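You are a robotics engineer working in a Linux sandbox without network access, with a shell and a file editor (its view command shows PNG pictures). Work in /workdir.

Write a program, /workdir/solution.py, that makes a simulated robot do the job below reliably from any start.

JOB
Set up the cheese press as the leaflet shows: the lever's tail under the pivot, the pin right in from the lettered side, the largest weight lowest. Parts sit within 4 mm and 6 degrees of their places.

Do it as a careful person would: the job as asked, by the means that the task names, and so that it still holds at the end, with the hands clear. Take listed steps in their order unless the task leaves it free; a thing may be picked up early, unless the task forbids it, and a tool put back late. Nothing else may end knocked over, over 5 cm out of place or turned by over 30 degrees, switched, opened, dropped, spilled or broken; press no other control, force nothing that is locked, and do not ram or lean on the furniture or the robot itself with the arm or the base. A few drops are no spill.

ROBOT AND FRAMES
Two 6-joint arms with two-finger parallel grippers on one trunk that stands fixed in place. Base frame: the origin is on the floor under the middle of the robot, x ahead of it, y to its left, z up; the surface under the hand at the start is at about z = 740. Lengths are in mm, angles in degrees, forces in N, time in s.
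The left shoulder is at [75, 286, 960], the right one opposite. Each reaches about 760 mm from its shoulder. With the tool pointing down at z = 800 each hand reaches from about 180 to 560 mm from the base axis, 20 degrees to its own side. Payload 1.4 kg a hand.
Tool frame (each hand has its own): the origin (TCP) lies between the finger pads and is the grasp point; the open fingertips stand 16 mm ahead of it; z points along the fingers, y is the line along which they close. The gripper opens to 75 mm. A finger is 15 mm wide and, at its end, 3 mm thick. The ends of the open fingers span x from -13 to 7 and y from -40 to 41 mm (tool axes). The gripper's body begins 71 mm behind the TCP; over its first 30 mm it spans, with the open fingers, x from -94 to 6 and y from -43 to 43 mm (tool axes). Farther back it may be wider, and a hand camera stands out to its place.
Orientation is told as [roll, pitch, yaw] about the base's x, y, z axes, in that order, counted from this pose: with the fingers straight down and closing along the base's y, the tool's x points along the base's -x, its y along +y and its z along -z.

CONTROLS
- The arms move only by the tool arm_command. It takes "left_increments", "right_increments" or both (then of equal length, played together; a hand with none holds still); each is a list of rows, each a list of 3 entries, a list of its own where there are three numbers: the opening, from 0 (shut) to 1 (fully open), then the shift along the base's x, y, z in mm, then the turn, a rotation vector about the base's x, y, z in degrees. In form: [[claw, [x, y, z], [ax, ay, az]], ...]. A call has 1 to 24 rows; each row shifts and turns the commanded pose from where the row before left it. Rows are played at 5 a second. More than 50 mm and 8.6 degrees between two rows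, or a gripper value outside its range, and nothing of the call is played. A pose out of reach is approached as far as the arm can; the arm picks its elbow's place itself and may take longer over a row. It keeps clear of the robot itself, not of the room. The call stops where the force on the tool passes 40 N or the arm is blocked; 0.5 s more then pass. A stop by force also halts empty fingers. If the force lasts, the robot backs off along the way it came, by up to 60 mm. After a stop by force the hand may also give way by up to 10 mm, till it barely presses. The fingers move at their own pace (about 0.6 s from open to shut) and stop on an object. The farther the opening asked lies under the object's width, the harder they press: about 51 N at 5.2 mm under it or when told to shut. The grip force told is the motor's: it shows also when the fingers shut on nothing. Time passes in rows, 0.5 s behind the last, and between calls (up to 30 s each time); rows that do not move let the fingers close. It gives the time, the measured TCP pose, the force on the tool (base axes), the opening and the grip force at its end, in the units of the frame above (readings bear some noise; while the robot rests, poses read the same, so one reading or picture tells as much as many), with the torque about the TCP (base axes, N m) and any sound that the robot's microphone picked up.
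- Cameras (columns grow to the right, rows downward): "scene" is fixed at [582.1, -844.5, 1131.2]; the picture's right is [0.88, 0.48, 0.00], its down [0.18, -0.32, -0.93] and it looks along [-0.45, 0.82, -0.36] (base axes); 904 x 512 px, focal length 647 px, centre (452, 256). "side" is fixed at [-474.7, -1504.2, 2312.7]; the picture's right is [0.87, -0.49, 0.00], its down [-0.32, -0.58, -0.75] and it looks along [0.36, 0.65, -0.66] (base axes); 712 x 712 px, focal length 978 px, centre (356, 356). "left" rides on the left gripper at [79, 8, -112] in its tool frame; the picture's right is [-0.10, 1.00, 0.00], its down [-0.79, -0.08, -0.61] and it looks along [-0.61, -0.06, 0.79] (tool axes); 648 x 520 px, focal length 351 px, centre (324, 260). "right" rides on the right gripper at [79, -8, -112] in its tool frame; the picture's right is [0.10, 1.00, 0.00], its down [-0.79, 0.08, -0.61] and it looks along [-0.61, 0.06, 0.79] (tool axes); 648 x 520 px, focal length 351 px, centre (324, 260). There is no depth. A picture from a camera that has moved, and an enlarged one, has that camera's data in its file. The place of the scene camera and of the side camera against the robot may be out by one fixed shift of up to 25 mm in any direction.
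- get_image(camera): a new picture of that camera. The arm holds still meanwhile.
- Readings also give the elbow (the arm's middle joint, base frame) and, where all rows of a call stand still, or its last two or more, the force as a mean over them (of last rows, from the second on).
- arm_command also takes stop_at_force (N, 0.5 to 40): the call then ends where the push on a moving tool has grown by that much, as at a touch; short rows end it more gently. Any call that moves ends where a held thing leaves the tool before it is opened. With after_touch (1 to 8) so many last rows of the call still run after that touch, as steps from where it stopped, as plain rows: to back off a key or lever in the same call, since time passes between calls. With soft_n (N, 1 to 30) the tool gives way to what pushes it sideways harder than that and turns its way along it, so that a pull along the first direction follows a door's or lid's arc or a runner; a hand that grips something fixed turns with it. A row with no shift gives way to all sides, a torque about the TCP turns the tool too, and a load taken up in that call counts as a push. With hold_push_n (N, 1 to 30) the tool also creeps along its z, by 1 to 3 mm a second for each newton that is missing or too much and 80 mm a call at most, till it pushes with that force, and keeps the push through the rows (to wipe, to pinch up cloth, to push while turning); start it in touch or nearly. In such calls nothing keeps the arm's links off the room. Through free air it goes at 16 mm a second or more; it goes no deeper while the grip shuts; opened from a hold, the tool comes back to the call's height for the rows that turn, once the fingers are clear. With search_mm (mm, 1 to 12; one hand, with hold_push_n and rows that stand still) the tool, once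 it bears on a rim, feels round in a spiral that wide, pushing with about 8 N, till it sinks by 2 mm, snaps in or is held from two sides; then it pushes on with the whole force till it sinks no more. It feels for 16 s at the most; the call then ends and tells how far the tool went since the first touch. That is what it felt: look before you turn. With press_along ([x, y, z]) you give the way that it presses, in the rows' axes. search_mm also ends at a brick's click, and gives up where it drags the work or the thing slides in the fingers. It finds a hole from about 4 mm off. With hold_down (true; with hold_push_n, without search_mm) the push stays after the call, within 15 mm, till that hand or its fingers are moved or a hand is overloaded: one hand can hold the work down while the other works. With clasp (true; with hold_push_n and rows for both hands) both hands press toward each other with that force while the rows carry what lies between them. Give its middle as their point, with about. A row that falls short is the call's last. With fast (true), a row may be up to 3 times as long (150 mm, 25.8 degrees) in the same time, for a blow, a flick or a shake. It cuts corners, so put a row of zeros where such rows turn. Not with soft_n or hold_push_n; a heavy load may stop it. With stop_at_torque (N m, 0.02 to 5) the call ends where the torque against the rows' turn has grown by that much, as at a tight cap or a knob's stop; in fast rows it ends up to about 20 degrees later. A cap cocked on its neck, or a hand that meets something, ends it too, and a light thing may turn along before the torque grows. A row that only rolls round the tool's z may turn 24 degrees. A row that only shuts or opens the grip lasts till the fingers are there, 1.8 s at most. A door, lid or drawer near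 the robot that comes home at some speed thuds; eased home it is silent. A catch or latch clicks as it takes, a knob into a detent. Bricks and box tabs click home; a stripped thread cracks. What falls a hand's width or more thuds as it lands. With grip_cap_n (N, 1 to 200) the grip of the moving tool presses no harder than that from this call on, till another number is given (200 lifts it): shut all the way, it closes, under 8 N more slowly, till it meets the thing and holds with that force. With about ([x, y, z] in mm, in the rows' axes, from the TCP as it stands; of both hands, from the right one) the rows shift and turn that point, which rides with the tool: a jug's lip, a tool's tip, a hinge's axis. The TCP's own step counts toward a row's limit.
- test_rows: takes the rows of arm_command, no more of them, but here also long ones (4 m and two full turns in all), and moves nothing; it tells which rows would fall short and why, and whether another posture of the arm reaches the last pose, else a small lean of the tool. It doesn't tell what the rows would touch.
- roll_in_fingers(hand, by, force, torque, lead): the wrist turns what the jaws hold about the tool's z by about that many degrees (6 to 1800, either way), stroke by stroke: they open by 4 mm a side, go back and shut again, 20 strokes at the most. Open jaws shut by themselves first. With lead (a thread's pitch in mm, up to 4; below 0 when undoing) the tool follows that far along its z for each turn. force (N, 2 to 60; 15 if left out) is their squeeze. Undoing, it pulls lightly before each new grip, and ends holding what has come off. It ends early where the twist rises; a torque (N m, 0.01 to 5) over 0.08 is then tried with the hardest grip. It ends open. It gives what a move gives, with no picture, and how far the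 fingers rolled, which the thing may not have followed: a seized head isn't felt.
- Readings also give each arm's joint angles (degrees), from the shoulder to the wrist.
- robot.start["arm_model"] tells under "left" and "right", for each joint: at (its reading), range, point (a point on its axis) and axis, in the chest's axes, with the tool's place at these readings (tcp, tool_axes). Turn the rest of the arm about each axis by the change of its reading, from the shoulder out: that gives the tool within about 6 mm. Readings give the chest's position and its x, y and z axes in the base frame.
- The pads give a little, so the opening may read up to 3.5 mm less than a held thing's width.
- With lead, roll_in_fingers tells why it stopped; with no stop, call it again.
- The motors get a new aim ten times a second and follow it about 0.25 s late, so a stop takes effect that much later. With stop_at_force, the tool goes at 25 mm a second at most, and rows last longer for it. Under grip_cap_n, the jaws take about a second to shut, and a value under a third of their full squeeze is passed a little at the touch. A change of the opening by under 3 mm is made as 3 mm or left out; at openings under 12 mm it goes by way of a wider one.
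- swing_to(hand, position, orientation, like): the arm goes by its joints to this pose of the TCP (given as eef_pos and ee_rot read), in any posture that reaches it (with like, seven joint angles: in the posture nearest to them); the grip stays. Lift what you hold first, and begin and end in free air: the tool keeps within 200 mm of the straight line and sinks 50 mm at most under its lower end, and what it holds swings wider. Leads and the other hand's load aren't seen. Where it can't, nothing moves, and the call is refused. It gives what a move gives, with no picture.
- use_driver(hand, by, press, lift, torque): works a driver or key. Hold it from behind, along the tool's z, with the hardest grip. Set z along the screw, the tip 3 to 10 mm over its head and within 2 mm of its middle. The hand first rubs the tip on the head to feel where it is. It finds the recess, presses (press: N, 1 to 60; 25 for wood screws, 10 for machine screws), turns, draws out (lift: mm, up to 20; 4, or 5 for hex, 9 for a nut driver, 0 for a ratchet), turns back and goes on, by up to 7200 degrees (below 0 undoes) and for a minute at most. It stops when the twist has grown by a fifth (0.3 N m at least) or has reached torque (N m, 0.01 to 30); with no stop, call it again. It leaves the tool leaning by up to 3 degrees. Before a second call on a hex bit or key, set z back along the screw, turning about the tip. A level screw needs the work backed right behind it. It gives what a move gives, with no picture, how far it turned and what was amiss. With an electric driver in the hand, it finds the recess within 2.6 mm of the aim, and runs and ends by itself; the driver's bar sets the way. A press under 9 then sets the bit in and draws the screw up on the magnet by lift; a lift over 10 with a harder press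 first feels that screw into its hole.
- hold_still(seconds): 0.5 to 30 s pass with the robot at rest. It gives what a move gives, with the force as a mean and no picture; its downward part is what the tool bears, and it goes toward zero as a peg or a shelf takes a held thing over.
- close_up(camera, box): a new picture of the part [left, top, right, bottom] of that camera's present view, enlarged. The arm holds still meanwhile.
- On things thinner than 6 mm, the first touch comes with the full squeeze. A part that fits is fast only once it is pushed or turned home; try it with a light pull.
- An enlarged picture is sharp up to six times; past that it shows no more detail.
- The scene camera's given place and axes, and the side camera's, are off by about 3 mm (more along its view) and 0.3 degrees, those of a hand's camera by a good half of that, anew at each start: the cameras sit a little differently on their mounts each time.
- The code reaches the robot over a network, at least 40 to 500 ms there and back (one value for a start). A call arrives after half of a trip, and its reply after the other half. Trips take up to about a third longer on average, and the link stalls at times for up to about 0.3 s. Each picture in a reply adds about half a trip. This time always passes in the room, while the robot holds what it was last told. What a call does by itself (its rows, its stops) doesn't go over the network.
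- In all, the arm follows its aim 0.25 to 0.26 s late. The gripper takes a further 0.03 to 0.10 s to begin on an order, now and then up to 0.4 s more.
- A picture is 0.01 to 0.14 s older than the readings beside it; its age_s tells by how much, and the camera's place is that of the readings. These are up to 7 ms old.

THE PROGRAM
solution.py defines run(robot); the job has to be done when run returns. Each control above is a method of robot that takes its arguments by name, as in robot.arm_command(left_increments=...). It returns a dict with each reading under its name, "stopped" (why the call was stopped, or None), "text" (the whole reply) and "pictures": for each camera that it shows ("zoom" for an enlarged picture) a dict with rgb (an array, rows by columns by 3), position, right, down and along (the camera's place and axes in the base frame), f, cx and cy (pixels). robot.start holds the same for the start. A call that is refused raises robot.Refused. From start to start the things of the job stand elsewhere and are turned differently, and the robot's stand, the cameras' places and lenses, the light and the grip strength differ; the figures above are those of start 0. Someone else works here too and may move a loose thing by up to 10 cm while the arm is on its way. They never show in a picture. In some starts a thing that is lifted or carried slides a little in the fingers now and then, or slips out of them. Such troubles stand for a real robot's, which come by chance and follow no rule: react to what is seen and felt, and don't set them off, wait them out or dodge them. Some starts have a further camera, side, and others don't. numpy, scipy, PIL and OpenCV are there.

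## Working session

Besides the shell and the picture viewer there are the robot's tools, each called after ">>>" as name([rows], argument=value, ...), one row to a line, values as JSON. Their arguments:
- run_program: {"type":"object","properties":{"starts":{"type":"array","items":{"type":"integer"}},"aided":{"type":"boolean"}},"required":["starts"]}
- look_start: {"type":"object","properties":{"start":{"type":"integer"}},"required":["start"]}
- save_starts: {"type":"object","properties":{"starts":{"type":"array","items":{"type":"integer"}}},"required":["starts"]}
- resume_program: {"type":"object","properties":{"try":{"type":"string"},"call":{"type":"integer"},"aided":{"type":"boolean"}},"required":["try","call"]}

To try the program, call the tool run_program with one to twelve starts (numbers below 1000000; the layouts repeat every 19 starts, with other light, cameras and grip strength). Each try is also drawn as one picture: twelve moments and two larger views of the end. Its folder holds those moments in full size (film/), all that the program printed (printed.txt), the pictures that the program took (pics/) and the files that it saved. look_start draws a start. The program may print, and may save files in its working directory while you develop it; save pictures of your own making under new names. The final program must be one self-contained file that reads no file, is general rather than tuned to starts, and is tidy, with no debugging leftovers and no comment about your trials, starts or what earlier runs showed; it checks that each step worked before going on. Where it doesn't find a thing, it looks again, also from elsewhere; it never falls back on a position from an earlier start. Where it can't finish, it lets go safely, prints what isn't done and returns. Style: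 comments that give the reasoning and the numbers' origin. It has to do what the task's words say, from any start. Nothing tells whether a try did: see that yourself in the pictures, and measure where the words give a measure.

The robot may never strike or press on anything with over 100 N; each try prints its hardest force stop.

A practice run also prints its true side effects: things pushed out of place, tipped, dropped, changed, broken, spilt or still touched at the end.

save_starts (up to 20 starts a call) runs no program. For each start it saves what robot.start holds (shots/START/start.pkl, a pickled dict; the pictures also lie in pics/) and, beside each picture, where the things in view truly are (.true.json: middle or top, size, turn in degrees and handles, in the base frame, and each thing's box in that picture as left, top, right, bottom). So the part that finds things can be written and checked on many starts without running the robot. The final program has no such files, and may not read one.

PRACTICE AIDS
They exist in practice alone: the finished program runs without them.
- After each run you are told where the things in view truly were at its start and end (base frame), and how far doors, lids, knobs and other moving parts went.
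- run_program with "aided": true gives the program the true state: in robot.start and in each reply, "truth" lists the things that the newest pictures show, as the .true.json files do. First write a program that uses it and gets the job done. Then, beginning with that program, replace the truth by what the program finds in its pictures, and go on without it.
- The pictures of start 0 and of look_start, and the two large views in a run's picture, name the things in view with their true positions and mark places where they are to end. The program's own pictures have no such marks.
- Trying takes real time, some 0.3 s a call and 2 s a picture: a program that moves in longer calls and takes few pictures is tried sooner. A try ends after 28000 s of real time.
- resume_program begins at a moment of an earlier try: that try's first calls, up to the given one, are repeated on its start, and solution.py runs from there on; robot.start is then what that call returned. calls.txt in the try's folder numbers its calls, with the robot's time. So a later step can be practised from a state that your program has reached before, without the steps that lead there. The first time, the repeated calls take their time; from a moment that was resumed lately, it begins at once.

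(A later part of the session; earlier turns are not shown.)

```bash
mkdir -p /workdir/src; cd /workdir/src; cat > a_geometry.py <<'E'
"""Set up the lever cheese press in the order of its leaflet.

Every thing has a solid model.  One Kalman filter holds the poses of the things and the errors of
both arms, and corrects them from the edges in each picture.  Grips and ways are searched with the
arm's kinematics and the same models.  Lengths are in mm, angles in degrees; a pose is a 4 x 4 matrix.
"""
import copy

import cv2
import numpy as np
from scipy.linalg import block_diag
from scipy.spatial import ConvexHull
from scipy.spatial.transform import Rotation

X, Y, Z = np.eye(3)
HANDS = ('left', 'right')
TABLE = 740.0                       # height of the table top, from the task
DOWN = np.diag([-1.0, 1.0, -1.0])   # tool axes at roll = pitch = yaw = 0, from the task


class Failure(Exception):
    """A step did not work."""


# ---------------------------------------------------------------------------------------- geometry

def rot(vector):
    return Rotation.from_rotvec(vector, degrees=True).as_matrix()


def rotvec(pose):
    return Rotation.from_matrix(pose[..., :3, :3]).as_rotvec(degrees=True)


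def frame(place=(0, 0, 0), turn=(0, 0, 0)):
    """Pose from a place and a rotation vector (or a matrix that is nearly a rotation)."""
    pose, turn = np.eye(4), np.asarray(turn, float)
    pose[:3, :3] = Rotation.from_matrix(turn).as_matrix() if turn.ndim == 2 else rot(turn)
    pose[:3, 3] = place
    return pose


def hinge(point, axis, angles):
    """Poses that turn about a line by each of the angles."""
    k = np.cross(np.eye(3), axis)
    a = np.radians(np.asarray(angles, float))[..., None, None]
    poses = np.zeros(a.shape[:-2] + (4, 4))
    poses[..., :3, :3] = np.eye(3) + np.sin(a) * k + (1 - np.cos(a)) * (k @ k)
    poses[..., :3, 3] = point - poses[..., :3, :3] @ point
    poses[..., 3, 3] = 1
    return poses


def spin(angles):
    return hinge(np.zeros(3), Z, angles)


def inv(pose):
    return np.linalg.inv(pose)


def apply(pose, points):
    points = np.asarray(points, float)
    offset = pose[..., :3, 3] if points.ndim == 1 else pose[..., None, :3, 3]
    return points @ np.swapaxes(pose[..., :3, :3], -1, -2) + offset


def norm(vectors):
    return np.linalg.norm(vectors, axis=-1)


def unit(vectors):
    vectors = np.asarray(vectors, float)
    return vectors / np.maximum(norm(vectors), 1e-12)[..., None]


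def wrap(angles):
    return (angles + 180) % 360 - 180


def angle_about(axis, u, v):
    """Turn about the axis that brings u towards v."""
    sine = np.cross(u, v) @ axis
    return np.degrees(np.arctan2(sine, (u * v).sum(-1) - (u @ axis) * (v @ axis)))


def yaw_of(pose):
    return np.degrees(np.arctan2(pose[1, 0], pose[0, 0]))


def tilt_of(pose):
    return np.degrees(np.arccos(np.clip(pose[2, 2], -1, 1)))


def least_turn(u, v):
    """The smallest rotation that brings direction u onto direction v."""
    axis = unit(np.cross(u, v))
    return rot(axis * angle_about(axis, np.asarray(u, float), np.asarray(v, float)))


def nudged(pose, change):
    """The pose shifted and turned about its own origin, both in its parent's axes."""
    return frame(pose[:3, 3] + change[:3], rot(change[3:]) @ pose[:3, :3])


def between(a, b, share):
    return nudged(a, share * np.r_[b[:3, 3] - a[:3, 3], rotvec(b @ inv(a))])


def raised(pose, height):
    return frame(Z * height) @ pose


def twist_map(point, axes):
    """Maps a small shift and turn about a point, in these axes, to a twist about the origin."""
    turn = np.radians(axes)
    return np.block([[axes, np.cross(point, turn.T).T], [np.zeros((3, 3)), turn]])


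def spaced(low, high, step):
    return np.linspace(low, high, int(np.ceil(abs(high - low) / step)) + 1)


def circle(radius, z, step):
    a = spaced(0, 2 * np.pi, step / max(radius, step))[:-1]
    return np.c_[radius * np.cos(a), radius * np.sin(a), np.full(len(a), z)]


UPRIGHT, ALONG_X, ALONG_Y = frame(), frame(turn=90 * Y), frame(turn=-90 * X)


class Shape:
    """Solid pieces (they hide and collide), points on their skin, and the edges that show.

    An edge has a weight: 1 for a rim or an outline, less for a crease or a foot in its own shadow.
    """
    FINE = 0.4      # edge points lie this far apart: about a pixel of a hand camera at the fingers
    COARSE = 5.0    # skin points lie this far apart

    def __init__(self):
        self.hulls, self.tubes, self.sides = [], [], []
        self.skin = np.zeros((0, 3))
        self.edges = np.zeros((0, 7))   # point, tangent, weight

    def hull(self, corners):
        self.hulls.append(np.unique(ConvexHull(corners).equations.round(4), axis=0))
        self.skin = np.vstack([self.skin, corners])
        return self

    def box(self, low, high, step=COARSE):
        self.hulls.append(np.c_[np.vstack([-np.eye(3), np.eye(3)]), np.r_[low, np.negative(high)]])
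        grid = np.stack(np.meshgrid(*(spaced(a, b, step) for a, b in zip(low, high))), -1).reshape(-1, 3)
        self.skin = np.vstack([self.skin, grid[((grid == low) | (grid == high)).any(1)]])
        return self

    def tube(self, inner, outer, z0, z1, at=UPRIGHT):
        self.tubes.append((inv(at), inner, outer, z0, z1))
        rings = [circle(r, z, self.COARSE) for r in spaced(inner, outer, 2 * self.COARSE) for z in (z0, z1)]
        rings += [circle(outer, z, self.COARSE) for z in spaced(z0, z1, 2 * self.COARSE)[1:-1]]
        self.skin = np.vstack([self.skin, apply(at, np.vstack(rings))])
        return self

    def path(self, corners, weight=1.0, closed=False):
        corners = np.array(corners, float)
        for a, b in list(zip(corners, np.roll(corners, -1, 0)))[:None if closed else -1]:
            self.edges = np.vstack([self.edges, self.line(a, b, weight)])
        return self

    def ring(self, radius, z, weight=1.0, at=UPRIGHT):
        points = circle(radius, z, self.FINE)
        tangents = unit(np.cross(Z, points)) @ at[:3, :3].T
        self.edges = np.vstack([self.edges, np.c_[apply(at, points), tangents, np.full(len(points), weight)]])
        return self

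    def side(self, r0, z0, r1, z1, at=UPRIGHT):
        """The outline of a cylinder or cone, which depends on the eye."""
        self.sides.append((at, r0, z0, r1, z1))
        return self

    def drum(self, inner, outer, z0, z1, foot=0.3, at=UPRIGHT):
        self.tube(inner, outer, z0, z1, at).side(outer, z0, outer, z1, at).ring(outer, z1, 1.0, at)
        return self.ring(outer, z0, foot, at) if foot else self

    def line(self, a, b, weight):
        share = spaced(0, 1, self.FINE / norm(b - a))[1:-1, None]
        return np.c_[a + share * (b - a), np.tile(np.r_[unit(b - a), weight], (len(share), 1))]

    def edges_from(self, eye):
        edges = [self.edges]
        for at, r0, z0, r1, z1 in self.sides:
            x, y, z = apply(inv(at), eye)
            cosine = (r0 + (r1 - r0) * (z - z0) / (z1 - z0)) / max(np.hypot(x, y), 1e-6)
            if abs(cosine) < 1:
                for a in np.arctan2(y, x) + np.arccos(cosine) * np.array([1, -1]):
                    out = np.array([np.cos(a), np.sin(a), 0])
                    edges.append(self.line(apply(at, r0 * out + z0 * Z), apply(at, r1 * out + z1 * Z), 1.0))
        return np.vstack(edges)

    def hides(self, points, eye, grow=-0.3):
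        """Which lines of sight pass through the solid; shrunk a little, it leaves its own edges free."""
        rays, hidden = eye - points, np.zeros(len(points), bool)
        for planes in self.hulls:
            slope = rays @ planes[:, :3].T + 1e-9
            cut = (grow - points @ planes[:, :3].T - planes[:, 3]) / slope
            enter, leave = np.where(slope < 0, cut, 0).max(1), np.where(slope > 0, cut, 1).min(1)
            hidden |= enter.clip(0) < leave.clip(None, 1)
        for into, inner, outer, z0, z1 in self.tubes:
            p, v = apply(into, points), rays @ into[:3, :3].T + 1e-9
            cuts = (np.array([[z0 - grow], [z1 + grow]]) - p[:, 2]) / v[:, 2]
            enter, leave = cuts.min(0).clip(0), cuts.max(0).clip(None, 1)
            p, v = p[:, :2], v[:, :2]
            nearest = np.clip(-(p * v).sum(1) / (v * v).sum(1), enter, np.maximum(enter, leave))
            radii = norm(p + np.array([nearest, enter, leave])[..., None] * v)
            hidden |= (enter < leave) & (radii[0] < outer + grow) & (radii.max(0) > inner - grow * (inner > 0))
        return hidden

    def distance(self, points):
        """Distance of points from the solid, negative inside (exact for boxes and tubes)."""
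        gaps = [points @ planes[:, :3].T + planes[:, 3] for planes in self.hulls]
        for into, inner, outer, z0, z1 in self.tubes:
            p = apply(into, points)
            r = np.hypot(p[:, 0], p[:, 1])
            radial = np.maximum(inner - r, r - outer) if inner else r - outer
            gaps.append(np.c_[radial, np.maximum(z0 - p[:, 2], p[:, 2] - z1)])
        return np.min([norm(g.clip(0)) + g.max(1).clip(None, 0) for g in gaps], 0)


E
cat > b_models.py <<'E'
# ------------------------------------------------------------------------------------------ models
# All sizes of the kit and of the hand were measured in enlarged pictures.  A thing's origin is the
# middle of its foot, unless its function says otherwise.

def rectangle(x0, x1, y, z):
    return [[x0, -y, z], [x1, -y, z], [x1, y, z], [x0, y, z]]


def base_shape():
    """Origin on the table under the mold's axis; x runs along the lever, the lettered side is -y."""
    s = Shape().box([-110, -75, 0], [210, 75, 22], 12)
    s.path(rectangle(-110, 210, 75, 21.5), closed=True).path(rectangle(-110, 210, 75, 0.5), 0.3, True)
    # The post: its slot is 18 wide, begins at z = 127 and has a back wall at x = -98.
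    s.box([-110, -24.5, 22], [-70, 24.5, 127], 10).box([-110, -9, 127], [-98, 9, 185], 10)
    s.box([-110, -24.5, 127], [-70, -9, 185], 10).box([-110, 9, 127], [-70, 24.5, 185], 10)
    half = [(-110, 24.5), (-70, 24.5), (-70, 9), (-98, 9)]
    s.path([[x, y, 185] for x, y in half] + [[x, -y, 185] for x, y in half[::-1]], closed=True)
    s.path([[-70, -9, 127], [-70, 9, 127]])
    pivot = frame([-83, 0, 168.5]) @ ALONG_Y
    s.tube(0, 5, -26.5, 26.5, pivot).side(5, -9, 5, 9, pivot)
    for sign in (1, -1):
        s.ring(5, sign * 26.3, 1.0, pivot)
        for x, y in half[:3]:
            s.path([[x, sign * y, 22], [x, sign * y, 185]], 1.0 if y > 9 else 0.5)
        for x in (-47.4, 47.4):
            peg = frame([x, sign * 47.4, 0])
            s.tube(0, 4, 22, 31, peg).side(4, 22, 4, 30.5, peg).ring(4, 22, 1.0, peg).ring(3.5, 31, 0.5, peg)
    return s


def pan_shape():
    s = Shape().drum(59, 62.2, 3, 18).tube(0, 59.5, 0, 4)
    return s.ring(59.3, 17.7).ring(59, 4, 0.3)


def plate_shape():
    s = Shape().drum(0, 57.5, 0, 5).drum(48, 51, 5, 20)
    return s.ring(48.3, 19.7, 0.6).ring(48, 5, 0.3)


def mold_shape():
    """The curd fills it up to z = 44."""
    s = Shape().drum(43, 46.7, 0, 68).tube(0, 44, 0, 44)
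    return s.ring(43, 67, 0.7).ring(43, 44, 0.3)


def follower_shape():
    return Shape().drum(0, 42, 0, 12).drum(11.5, 20, 12, 36).ring(11.5, 34.5).ring(13, 36, 0.3)


def plunger_shape():
    """The lever passes along x; the holes lie along y at z = 62."""
    s = Shape().drum(0, 11, 0, 38).box([-14, -17, 38], [14, 17, 50])
    s.box([-14, -17, 50], [14, -8.7, 76]).box([-14, 8.7, 50], [14, 17, 76])
    half = [(17, 38), (17, 76), (8.7, 76), (8.7, 50)]
    fork = half + [(-y, z) for y, z in half[::-1]]
    for x in (-14, 14):
        s.path([[x, y, z] for y, z in fork], closed=True)
    for y, z in fork:
        s.path([[-14, y, z], [14, y, z]])
    for y in (-17, -8.7, 8.7, 17):
        s.ring(4.3, y, 1.5, frame([0, 0, 62]) @ ALONG_Y)
    return s


def lever_shape():
    """Origin under its hole, x from the tail to the spike."""
    s = Shape().box([-97, -8, 0], [195, 8, 24])
    s.path(rectangle(-93.5, 195, 8, 24), closed=True).path(rectangle(-93.5, 195, 8, 0), 0.5, True)
    for y in (-8, 8):
        s.path([[195, y, 0], [195, y, 24]]).path([[-93.5, y, 0], [-93.5, y, 24]], 0.5)
        s.ring(4.3, y, 1.5, frame([0, 0, 12]) @ ALONG_Y)
    spike = frame([170, 0, 0])
    s.drum(0, 15, 24, 26, 0, spike).tube(0, 4, 26, 74, spike).side(4, 26, 4, 72, spike)
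    return s.ring(2.2, 74, 0.3, spike)


def pin_shape():
    """Origin on its axis under the head, x towards the tip; the head's flats face z."""
    a = np.radians(np.arange(0, 360, 60))
    back, front = (np.c_[np.full(6, x), 10.4 * np.cos(a), 10.4 * np.sin(a)] for x in (-18, 0))
    s = Shape().hull(np.vstack([back, front])).path(back, closed=True).path(front, closed=True)
    for p, q in zip(back, front):
        s.path([p, q])
    s.skin = np.vstack([s.skin] + [(back + (x + 18) * X) * [1, 0.9, 0.9] for x in (-14, -11, -7, -4)])
    s.tube(0, 3.5, 0, 40, ALONG_X).side(3.5, 0, 3.5, 37, ALONG_X).side(3.5, 37, 1.3, 42, ALONG_X)
    return s


def weight_shape(radius):
    return Shape().drum(4.5, radius, 0, 14).ring(4.5, 12.5).ring(6, 14, 0.3)


def board_shape():
    s = Shape().box([-110, -150, 0], [110, 150, 10], 20)
    return s.path(rectangle(-110, 110, 150, 9.7), closed=True).path(rectangle(-110, 110, 150, 0.3), 0.3, True)


def holder_shape():
    """The ring on the right parts board that the plunger may stand in."""
    return Shape().drum(12, 20, 0, 14).ring(12, 14)


def leaflet_shape():
    """Origin under the middle of the sheet's lower edge; the sheet leans back along x."""
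    sheet = np.array([[0, -210, 2], [0, 210, 2], [LEAN, 210, 265], [LEAN, -210, 265]], float)
    s = Shape().hull(np.vstack([sheet, [[193, y, 0] for y in (-210, 0, 210)]])).path(sheet, closed=True)
    s.skin = np.array([[LEAN * h, y, 3 + 263 * h] for h in spaced(0.03, 0.97, 0.08) for y in spaced(-203, 203, 30)])
    return s


def hand_shape(opening):
    """Fingers and gripper body in the tool frame; a finger is a thin triangle with its back towards -x."""
    s = Shape().box([-105, -45, -100], [10, 45, -62], 40).tube(0, 32, -190, -100, frame([-45, 0, 0]))
    tip = [(4, 0, 13), (-9, 0, 13), (4, 2.3, 13), (-9, 2.3, 13)]
    waist = [(5, 0, -10), (5, 5.5, -10), (-31, 0, -10), (-31, 4, -10)]
    root = [(9, 0, -64), (9, 24, -64), (9, 23, -55), (-96, 0, -45), (-96, 0, -64), (-96, 10, -64), (-45, 24, -64)]
    for sign in (1, -1):
        def placed(corners):
            return np.array([[x, sign * (opening / 2 + y), z] for x, y, z in corners])
        s.hull(placed(tip + waist)).hull(placed(waist + root))
        s.path(placed(FINGER_BACK)).path(placed(FINGER_SIDE))
    return s


def hand_balls(opening, side):
    """The hand with its camera as balls (x, y, z, radius) in the tool frame."""
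    balls = []
    for z in (14, 10, 6, 2, -3, -9, -16, -24, -33, -43, -55):
        half = np.interp(-z, [-14, 10, 55], [1.5, 2.8, 11])
        back = np.interp(-z, [-14, 29, 40, 45], [-9, -52, -72, -96])
        front = np.interp(-z, [-14, 55], [5, 9])
        for x in spaced(back + half, front - half, max(4, 2 * half)):
            balls += [(x, sign * (opening / 2 + half), z, half) for sign in (1, -1)]
    balls += [(x, y, -80, 18) for x in (-90, -63, -37, -10) for y in (-30, 0, 30)]
    balls += [(-45, 0, z, 33) for z in (-115, -145, -175)] + [(-90, 0, -110, 20)]
    balls += [(x, 4 * side, -125, 8) for x in (0, 15, 30, 45, 60, 72)] + [(89, 9 * side, -123, 18)]
    return np.array(balls, float)


LEAN = 170.0
FINGER_BACK = [(-9, 0, 13), (-45, 0, -24)]
FINGER_SIDE = [(4, 2.3, 13), (5, 5.5, -10)]
SPIKE = 170.0   # the spike's place along the lever
WEIGHTS = {'large weight': 29.0, 'medium weight': 24.0, 'small weight': 19.0}
SHAPES = {'base': base_shape(), 'pan': pan_shape(), 'plate': plate_shape(), 'mold': mold_shape(),
          'follower': follower_shape(), 'plunger': plunger_shape(), 'lever': lever_shape(), 'pin': pin_shape(),
          **{name: weight_shape(radius) for name, radius in WEIGHTS.items()},
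          'left board': board_shape(), 'right board': board_shape(), 'holder': holder_shape(),
          'leaflet': leaflet_shape()}
ROUND = ('pan', 'plate', 'mold', 'follower', 'holder', *WEIGHTS)
# The beam that carries both arms and the mast on it, in the chest's axes.
TRUNK = Shape().box([-110, -450, -160], [110, 450, -95], 200).tube(0, 35, -95, 520, frame([0, 0, 0]))

# Colours as ranges of CIE L, a, b, wide enough for shade and for a camera's cast.  The table
# (a about -9) falls into none of them.
WOOD, GREY = ((35, 100), (-6, 7), (7, 42)), ((30, 100), (-4.5, 5), (-14, 13))
IRON, BROWN = ((8, 80), (-4.5, 5), (-16, 7)), ((12, 88), (5, 45), (3, 55))
BLUE, BRASS = ((8, 80), (-12, 25), (-70, -14)), ((20, 100), (-18, 18), (28, 95))
COLOURS = {'base': WOOD, 'pan': GREY, 'plate': BLUE, 'mold': GREY, 'follower': BROWN, 'plunger': WOOD,
           'lever': BROWN, 'pin': BRASS, **{name: IRON for name in WEIGHTS}, 'left board': WOOD,
           'right board': WOOD, 'holder': BROWN, 'leaflet': GREY}


E
cat > c_chain.py <<'E'
# -------------------------------------------------------------------------------------- kinematics

class Chain:
    """One arm: a turning base, three parallel joints, and a wrist that swings and rolls."""
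    USED = [0, 1, 3, 4, 5, 6]   # the third entry of the readings is no joint

    def __init__(self, model, chest):
        self.points = apply(chest, model['point'])[self.USED]
        self.axes = unit(np.array(model['axis'])[self.USED] @ chest[:3, :3].T)
        self.zero = np.array(model['at'])[self.USED]
        self.low, self.high = np.array(model['range'])[self.USED].T
        self.home = chest @ frame(model['tcp'], np.transpose(model['tool_axes']))
        # The last two axes meet in the wrist point.
        self.wrist = self.points[5] + self.axes[5] * ((self.points[4] - self.points[5]) @ self.axes[5])

    def links(self, joints):
        """How each link has moved from the model's posture: (..., 6, 4, 4)."""
        turns = np.asarray(joints) - self.zero
        poses = [np.eye(4)]
        for j in range(6):
            poses.append(poses[-1] @ hinge(self.points[j], self.axes[j], turns[..., j]))
        return np.stack(poses[1:], -3)

    def tool(self, joints):
        return self.links(joints)[..., 5, :, :] @ self.home

    def solve(self, poses):
        """Joint angles (elbow up) for tool poses, and how many mm of reach are to spare."""
        p, a = self.points, self.axes
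        change = poses @ inv(self.home)
        wrist = apply(change, self.wrist)
        ahead = np.cross(a[1], Z)
        aside = np.clip((self.wrist - p[0]) @ a[1] / norm((wrist - p[0])[..., :2]), -1, 1)
        base = angle_about(a[0], ahead, wrist - p[0]) - np.degrees(np.arcsin(aside)) * a[0][2]
        change = hinge(p[0], a[0], -base) @ change
        last = change[..., :3, :3] @ a[5]
        swing = np.degrees(np.arcsin(np.clip(last @ a[1], -1, 1)) - np.arcsin(a[5] @ a[1]))
        swing = swing * np.sign(np.cross(a[4], a[5]) @ a[1])
        swung = hinge(p[4], a[4], swing)
        pitch = angle_about(a[1], swung[..., :3, :3] @ a[5], last)
        pitched = hinge(p[3], a[1], pitch)
        rest = inv(pitched @ swung) @ change
        roll = angle_about(a[5], a[4], rest[..., :3, :3] @ a[4])
        span = apply(change, self.wrist) - apply(pitched, self.wrist) + p[3] - p[1]
        upper, fore = p[2] - p[1], p[3] - p[2]
        cosine = (norm(span) ** 2 - upper @ upper - fore @ fore) / (2 * norm(upper) * norm(fore))
        elbow = np.degrees(np.arccos(np.clip(cosine, -1, 1))) - angle_about(a[1], upper, fore)
        shoulder = angle_about(a[1], apply(hinge(p[2], a[1], elbow), p[3]) - p[1], span)
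        joints = self.zero + np.stack([base, shoulder, elbow, pitch - shoulder - elbow, swing, roll], -1)
        middle = (self.low + self.high) / 2
        return wrap(joints - middle) + middle, norm(upper) + norm(fore) - norm(span)

    def freedom(self, joints):
        """Degrees to the nearest joint limit."""
        return np.minimum(joints - self.low, self.high - joints).min(-1)

    def balls(self, joints):
        """Upper arm, forearm and wrist motors as balls (..., n, 4); sizes as seen in the pictures."""
        links = self.links(joints)
        p = [apply(links[..., j, :, :], self.points[j]) for j in range(6)]
        wrist = apply(links[..., 4, :, :], self.wrist)
        centres = [p[1] + (p[2] - p[1]) * t for t in (0.4, 0.6, 0.8, 1)]
        centres += [p[2] + (p[3] - p[2]) * t for t in (0.2, 0.4, 0.6, 0.8, 1)]
        centres += [(p[3] + p[4]) / 2, p[4] + (p[4] - wrist) * 0.5, wrist]
        centres = np.stack(centres, -2)
        radii = np.array([35, 35, 40, 55, 45, 32, 32, 35, 45, 40, 42, 35.0])
        return np.concatenate([centres, np.broadcast_to(radii[:, None], centres.shape[:-1] + (1,))], -1)


E
cat > ../build.py <<'E'
import glob,sys
"""python3 build.py [extra.py ...] : joins src/*.py (and extras) into solution.py and dev/core.py"""
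src=''.join(open(f).read() for f in sorted(glob.glob('/workdir/src/*.py')))
open('/workdir/dev/core.py','w').write(src)
open('/workdir/solution.py','w').write((src+''.join('\n\n'+open(f).read() for f in sys.argv[1:])).rstrip()+'\n')
E
cd ..; python3 build.py; cd dev; cat > t12.py <<'E'
from core import *
import pickle,time
for s in (0,3,9):
  st=pickle.load(open(f'/workdir/shots/{s}/start.pkl','rb'))
  for h in HANDS:
    c=Chain(st['arm_model'][h],frame(st['chest position']))
    q=np.random.uniform([-70,0,20,-60,30,-110],[70,80,130,80,150,110],(2000,6)); T=c.tool(q)
    t=time.time(); q2,sp=c.solve(T); t=time.time()-t
    ok=abs(q2-q)[:,0]<90
    print(s,h,ok.mean(),np.percentile(abs(q2-q)[ok],99,axis=0).round(2),np.percentile(norm(c.tool(q2)[:,:3,3]-T[:,:3,3]),[50,99]).round(2),round(t,3))
print({k:(len(v.skin),len(v.edges)) for k,v in SHAPES.items()},len(hand_balls(75,1)))
E
python3 t12.py
```

```text
0 left 1.0 [0.   0.   0.01 0.   0.   0.  ] [0. 0.] 0.004
0 right 1.0 [0. 0. 0. 0. 0. 0.] [0. 0.] 0.003
3 left 1.0 [0.   0.02 0.05 0.03 0.   0.  ] [0.02 0.03] 0.004
3 right 1.0 [0.   0.02 0.04 0.02 0.   0.  ] [0.01 0.03] 0.004
9 left 1.0 [0.   0.01 0.01 0.01 0.   0.  ] [0.   0.01] 0.003
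9 right 1.0 [0.   0.01 0.01 0.01 0.   0.  ] [0.   0.01] 0.004
{'base': (1517, 8386), 'pan': (929, 3815), 'plate': (847, 4925), 'mold': (1160, 2820), 'follower': (523, 2336), 'plunger': (506, 2136), 'lever': (1232, 3683), 'pin': (85, 566), 'large weight': (211, 1078), 'medium weight': (143, 920), 'small weight': (116, 764), 'left board': (384, 5192), 'right board': (384, 5192), 'holder': (110, 819), 'leaflet': (195, 3662)} 151
```

```bash
cd /workdir; ls; ls src dev runs; cat build.py; cat src/a_geometry.py
```

```text
build.py
dev
m.png
pics
runs
shots
show_truth.py
solution.py
src
start0
dev:
__pycache__
core.py
explore.py
fits.pkl
fits2.pkl
geo.py
meas.py
mont.py
t1.py
t10.py
t11.py
t12.py
t2.py
t3.py
t3.txt
t4.py
t5.py
t6.py
t7.py
t8.py
t9.py

runs:
002_start1
003_start4
004_start14
004_start9
005_start9

src:
a_geometry.py
b_models.py
c_chain.py
import glob,sys
"""python3 build.py [extra.py ...] : joins src/*.py (and extras) into solution.py and dev/core.py"""
src=''.join(open(f).read() for f in sorted(glob.glob('/workdir/src/*.py')))
open('/workdir/dev/core.py','w').write(src)
open('/workdir/solution.py','w').write((src+''.join('\n\n'+open(f).read() for f in sys.argv[1:])).rstrip()+'\n')
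"""Set up the lever cheese press in the order of its leaflet.

Every thing has a solid model.  One Kalman filter holds the poses of the things and the errors of
both arms, and corrects them from the edges in each picture.  Grips and ways are searched with the
arm's kinematics and the same models.  Lengths are in mm, angles in degrees; a pose is a 4 x 4 matrix.
"""
import copy

import cv2
import numpy as np
from scipy.linalg import block_diag
from scipy.spatial import ConvexHull
from scipy.spatial.transform import Rotation

X, Y, Z = np.eye(3)
HANDS = ('left', 'right')
TABLE = 740.0                       # height of the table top, from the task
DOWN = np.diag([-1.0, 1.0, -1.0])   # tool axes at roll = pitch = yaw = 0, from the task


class Failure(Exception):
    """A step did not work."""


# ---------------------------------------------------------------------------------------- geometry

def rot(vector):
    return Rotation.from_rotvec(vector, degrees=True).as_matrix()


def rotvec(pose):
    return Rotation.from_matrix(pose[..., :3, :3]).as_rotvec(degrees=True)


def frame(place=(0, 0, 0), turn=(0, 0, 0)):
    """Pose from a place and a rotation vector (or a matrix that is nearly a rotation)."""
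    pose, turn = np.eye(4), np.asarray(turn, float)
    pose[:3, :3] = Rotation.from_matrix(turn).as_matrix() if turn.ndim == 2 else rot(turn)
    pose[:3, 3] = place
    return pose


def hinge(point, axis, angles):
    """Poses that turn about a line by each of the angles."""
    k = np.cross(np.eye(3), axis)
    a = np.radians(np.asarray(angles, float))[..., None, None]
    poses = np.zeros(a.shape[:-2] + (4, 4))
    poses[..., :3, :3] = np.eye(3) + np.sin(a) * k + (1 - np.cos(a)) * (k @ k)
    poses[..., :3, 3] = point - poses[..., :3, :3] @ point
    poses[..., 3, 3] = 1
    return poses


def spin(angles):
    return hinge(np.zeros(3), Z, angles)


def inv(pose):
    return np.linalg.inv(pose)


def apply(pose, points):
    points = np.asarray(points, float)
    offset = pose[..., :3, 3] if points.ndim == 1 else pose[..., None, :3, 3]
    return points @ np.swapaxes(pose[..., :3, :3], -1, -2) + offset


def norm(vectors):
    return np.linalg.norm(vectors, axis=-1)


def unit(vectors):
    vectors = np.asarray(vectors, float)
    return vectors / np.maximum(norm(vectors), 1e-12)[..., None]


def wrap(angles):
    return (angles + 180) % 360 - 180


def angle_about(axis, u, v):
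    """Turn about the axis that brings u towards v."""
    sine = np.cross(u, v) @ axis
    return np.degrees(np.arctan2(sine, (u * v).sum(-1) - (u @ axis) * (v @ axis)))


def yaw_of(pose):
    return np.degrees(np.arctan2(pose[1, 0], pose[0, 0]))


def tilt_of(pose):
    return np.degrees(np.arccos(np.clip(pose[2, 2], -1, 1)))


def least_turn(u, v):
    """The smallest rotation that brings direction u onto direction v."""
    axis = unit(np.cross(u, v))
    return rot(axis * angle_about(axis, np.asarray(u, float), np.asarray(v, float)))


def nudged(pose, change):
    """The pose shifted and turned about its own origin, both in its parent's axes."""
    return frame(pose[:3, 3] + change[:3], rot(change[3:]) @ pose[:3, :3])


def between(a, b, share):
    return nudged(a, share * np.r_[b[:3, 3] - a[:3, 3], rotvec(b @ inv(a))])


def raised(pose, height):
    return frame(Z * height) @ pose


def twist_map(point, axes):
    """Maps a small shift and turn about a point, in these axes, to a twist about the origin."""
    turn = np.radians(axes)
    return np.block([[axes, np.cross(point, turn.T).T], [np.zeros((3, 3)), turn]])


def spaced(low, high, step):
    return np.linspace(low, high, int(np.ceil(abs(high - low) / step)) + 1)


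def circle(radius, z, step):
    a = spaced(0, 2 * np.pi, step / max(radius, step))[:-1]
    return np.c_[radius * np.cos(a), radius * np.sin(a), np.full(len(a), z)]


UPRIGHT, ALONG_X, ALONG_Y = frame(), frame(turn=90 * Y), frame(turn=-90 * X)


class Shape:
    """Solid pieces (they hide and collide), points on their skin, and the edges that show.

    An edge has a weight: 1 for a rim or an outline, less for a crease or a foot in its own shadow.
    """
    FINE = 0.4      # edge points lie this far apart: about a pixel of a hand camera at the fingers
    COARSE = 5.0    # skin points lie this far apart

    def __init__(self):
        self.hulls, self.tubes, self.sides = [], [], []
        self.skin = np.zeros((0, 3))
        self.edges = np.zeros((0, 7))   # point, tangent, weight

    def hull(self, corners):
        self.hulls.append(np.unique(ConvexHull(corners).equations.round(4), axis=0))
        self.skin = np.vstack([self.skin, corners])
        return self

    def box(self, low, high, step=COARSE):
        self.hulls.append(np.c_[np.vstack([-np.eye(3), np.eye(3)]), np.r_[low, np.negative(high)]])
        grid = np.stack(np.meshgrid(*(spaced(a, b, step) for a, b in zip(low, high))), -1).reshape(-1, 3)
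        self.skin = np.vstack([self.skin, grid[((grid == low) | (grid == high)).any(1)]])
        return self

    def tube(self, inner, outer, z0, z1, at=UPRIGHT):
        self.tubes.append((inv(at), inner, outer, z0, z1))
        rings = [circle(r, z, self.COARSE) for r in spaced(inner, outer, 2 * self.COARSE) for z in (z0, z1)]
        rings += [circle(outer, z, self.COARSE) for z in spaced(z0, z1, 2 * self.COARSE)[1:-1]]
        self.skin = np.vstack([self.skin, apply(at, np.vstack(rings))])
        return self

    def path(self, corners, weight=1.0, closed=False):
        corners = np.array(corners, float)
        for a, b in list(zip(corners, np.roll(corners, -1, 0)))[:None if closed else -1]:
            self.edges = np.vstack([self.edges, self.line(a, b, weight)])
        return self

    def ring(self, radius, z, weight=1.0, at=UPRIGHT):
        points = circle(radius, z, self.FINE)
        tangents = unit(np.cross(Z, points)) @ at[:3, :3].T
        self.edges = np.vstack([self.edges, np.c_[apply(at, points), tangents, np.full(len(points), weight)]])
        return self

    def side(self, r0, z0, r1, z1, at=UPRIGHT):
        """The outline of a cylinder or cone, which depends on the eye."""
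        self.sides.append((at, r0, z0, r1, z1))
        return self

    def drum(self, inner, outer, z0, z1, foot=0.3, at=UPRIGHT):
        self.tube(inner, outer, z0, z1, at).side(outer, z0, outer, z1, at).ring(outer, z1, 1.0, at)
        return self.ring(outer, z0, foot, at) if foot else self

    def line(self, a, b, weight):
        share = spaced(0, 1, self.FINE / norm(b - a))[1:-1, None]
        return np.c_[a + share * (b - a), np.tile(np.r_[unit(b - a), weight], (len(share), 1))]

    def edges_from(self, eye):
        edges = [self.edges]
        for at, r0, z0, r1, z1 in self.sides:
            x, y, z = apply(inv(at), eye)
            cosine = (r0 + (r1 - r0) * (z - z0) / (z1 - z0)) / max(np.hypot(x, y), 1e-6)
            if abs(cosine) < 1:
                for a in np.arctan2(y, x) + np.arccos(cosine) * np.array([1, -1]):
                    out = np.array([np.cos(a), np.sin(a), 0])
                    edges.append(self.line(apply(at, r0 * out + z0 * Z), apply(at, r1 * out + z1 * Z), 1.0))
        return np.vstack(edges)

    def hides(self, points, eye, grow=-0.3):
        """Which lines of sight pass through the solid; shrunk a little, it leaves its own edges free."""
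        rays, hidden = eye - points, np.zeros(len(points), bool)
        for planes in self.hulls:
            slope = rays @ planes[:, :3].T + 1e-9
            cut = (grow - points @ planes[:, :3].T - planes[:, 3]) / slope
            enter, leave = np.where(slope < 0, cut, 0).max(1), np.where(slope > 0, cut, 1).min(1)
            hidden |= enter.clip(0) < leave.clip(None, 1)
        for into, inner, outer, z0, z1 in self.tubes:
            p, v = apply(into, points), rays @ into[:3, :3].T + 1e-9
            cuts = (np.array([[z0 - grow], [z1 + grow]]) - p[:, 2]) / v[:, 2]
            enter, leave = cuts.min(0).clip(0), cuts.max(0).clip(None, 1)
            p, v = p[:, :2], v[:, :2]
            nearest = np.clip(-(p * v).sum(1) / (v * v).sum(1), enter, np.maximum(enter, leave))
            radii = norm(p + np.array([nearest, enter, leave])[..., None] * v)
            hidden |= (enter < leave) & (radii[0] < outer + grow) & (radii.max(0) > inner - grow * (inner > 0))
        return hidden

    def distance(self, points):
        """Distance of points from the solid, negative inside (exact for boxes and tubes)."""
        gaps = [points @ planes[:, :3].T + planes[:, 3] for planes in self.hulls]
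        for into, inner, outer, z0, z1 in self.tubes:
            p = apply(into, points)
            r = np.hypot(p[:, 0], p[:, 1])
            radial = np.maximum(inner - r, r - outer) if inner else r - outer
            gaps.append(np.c_[radial, np.maximum(z0 - p[:, 2], p[:, 2] - z1)])
        return np.min([norm(g.clip(0)) + g.max(1).clip(None, 0) for g in gaps], 0)
```

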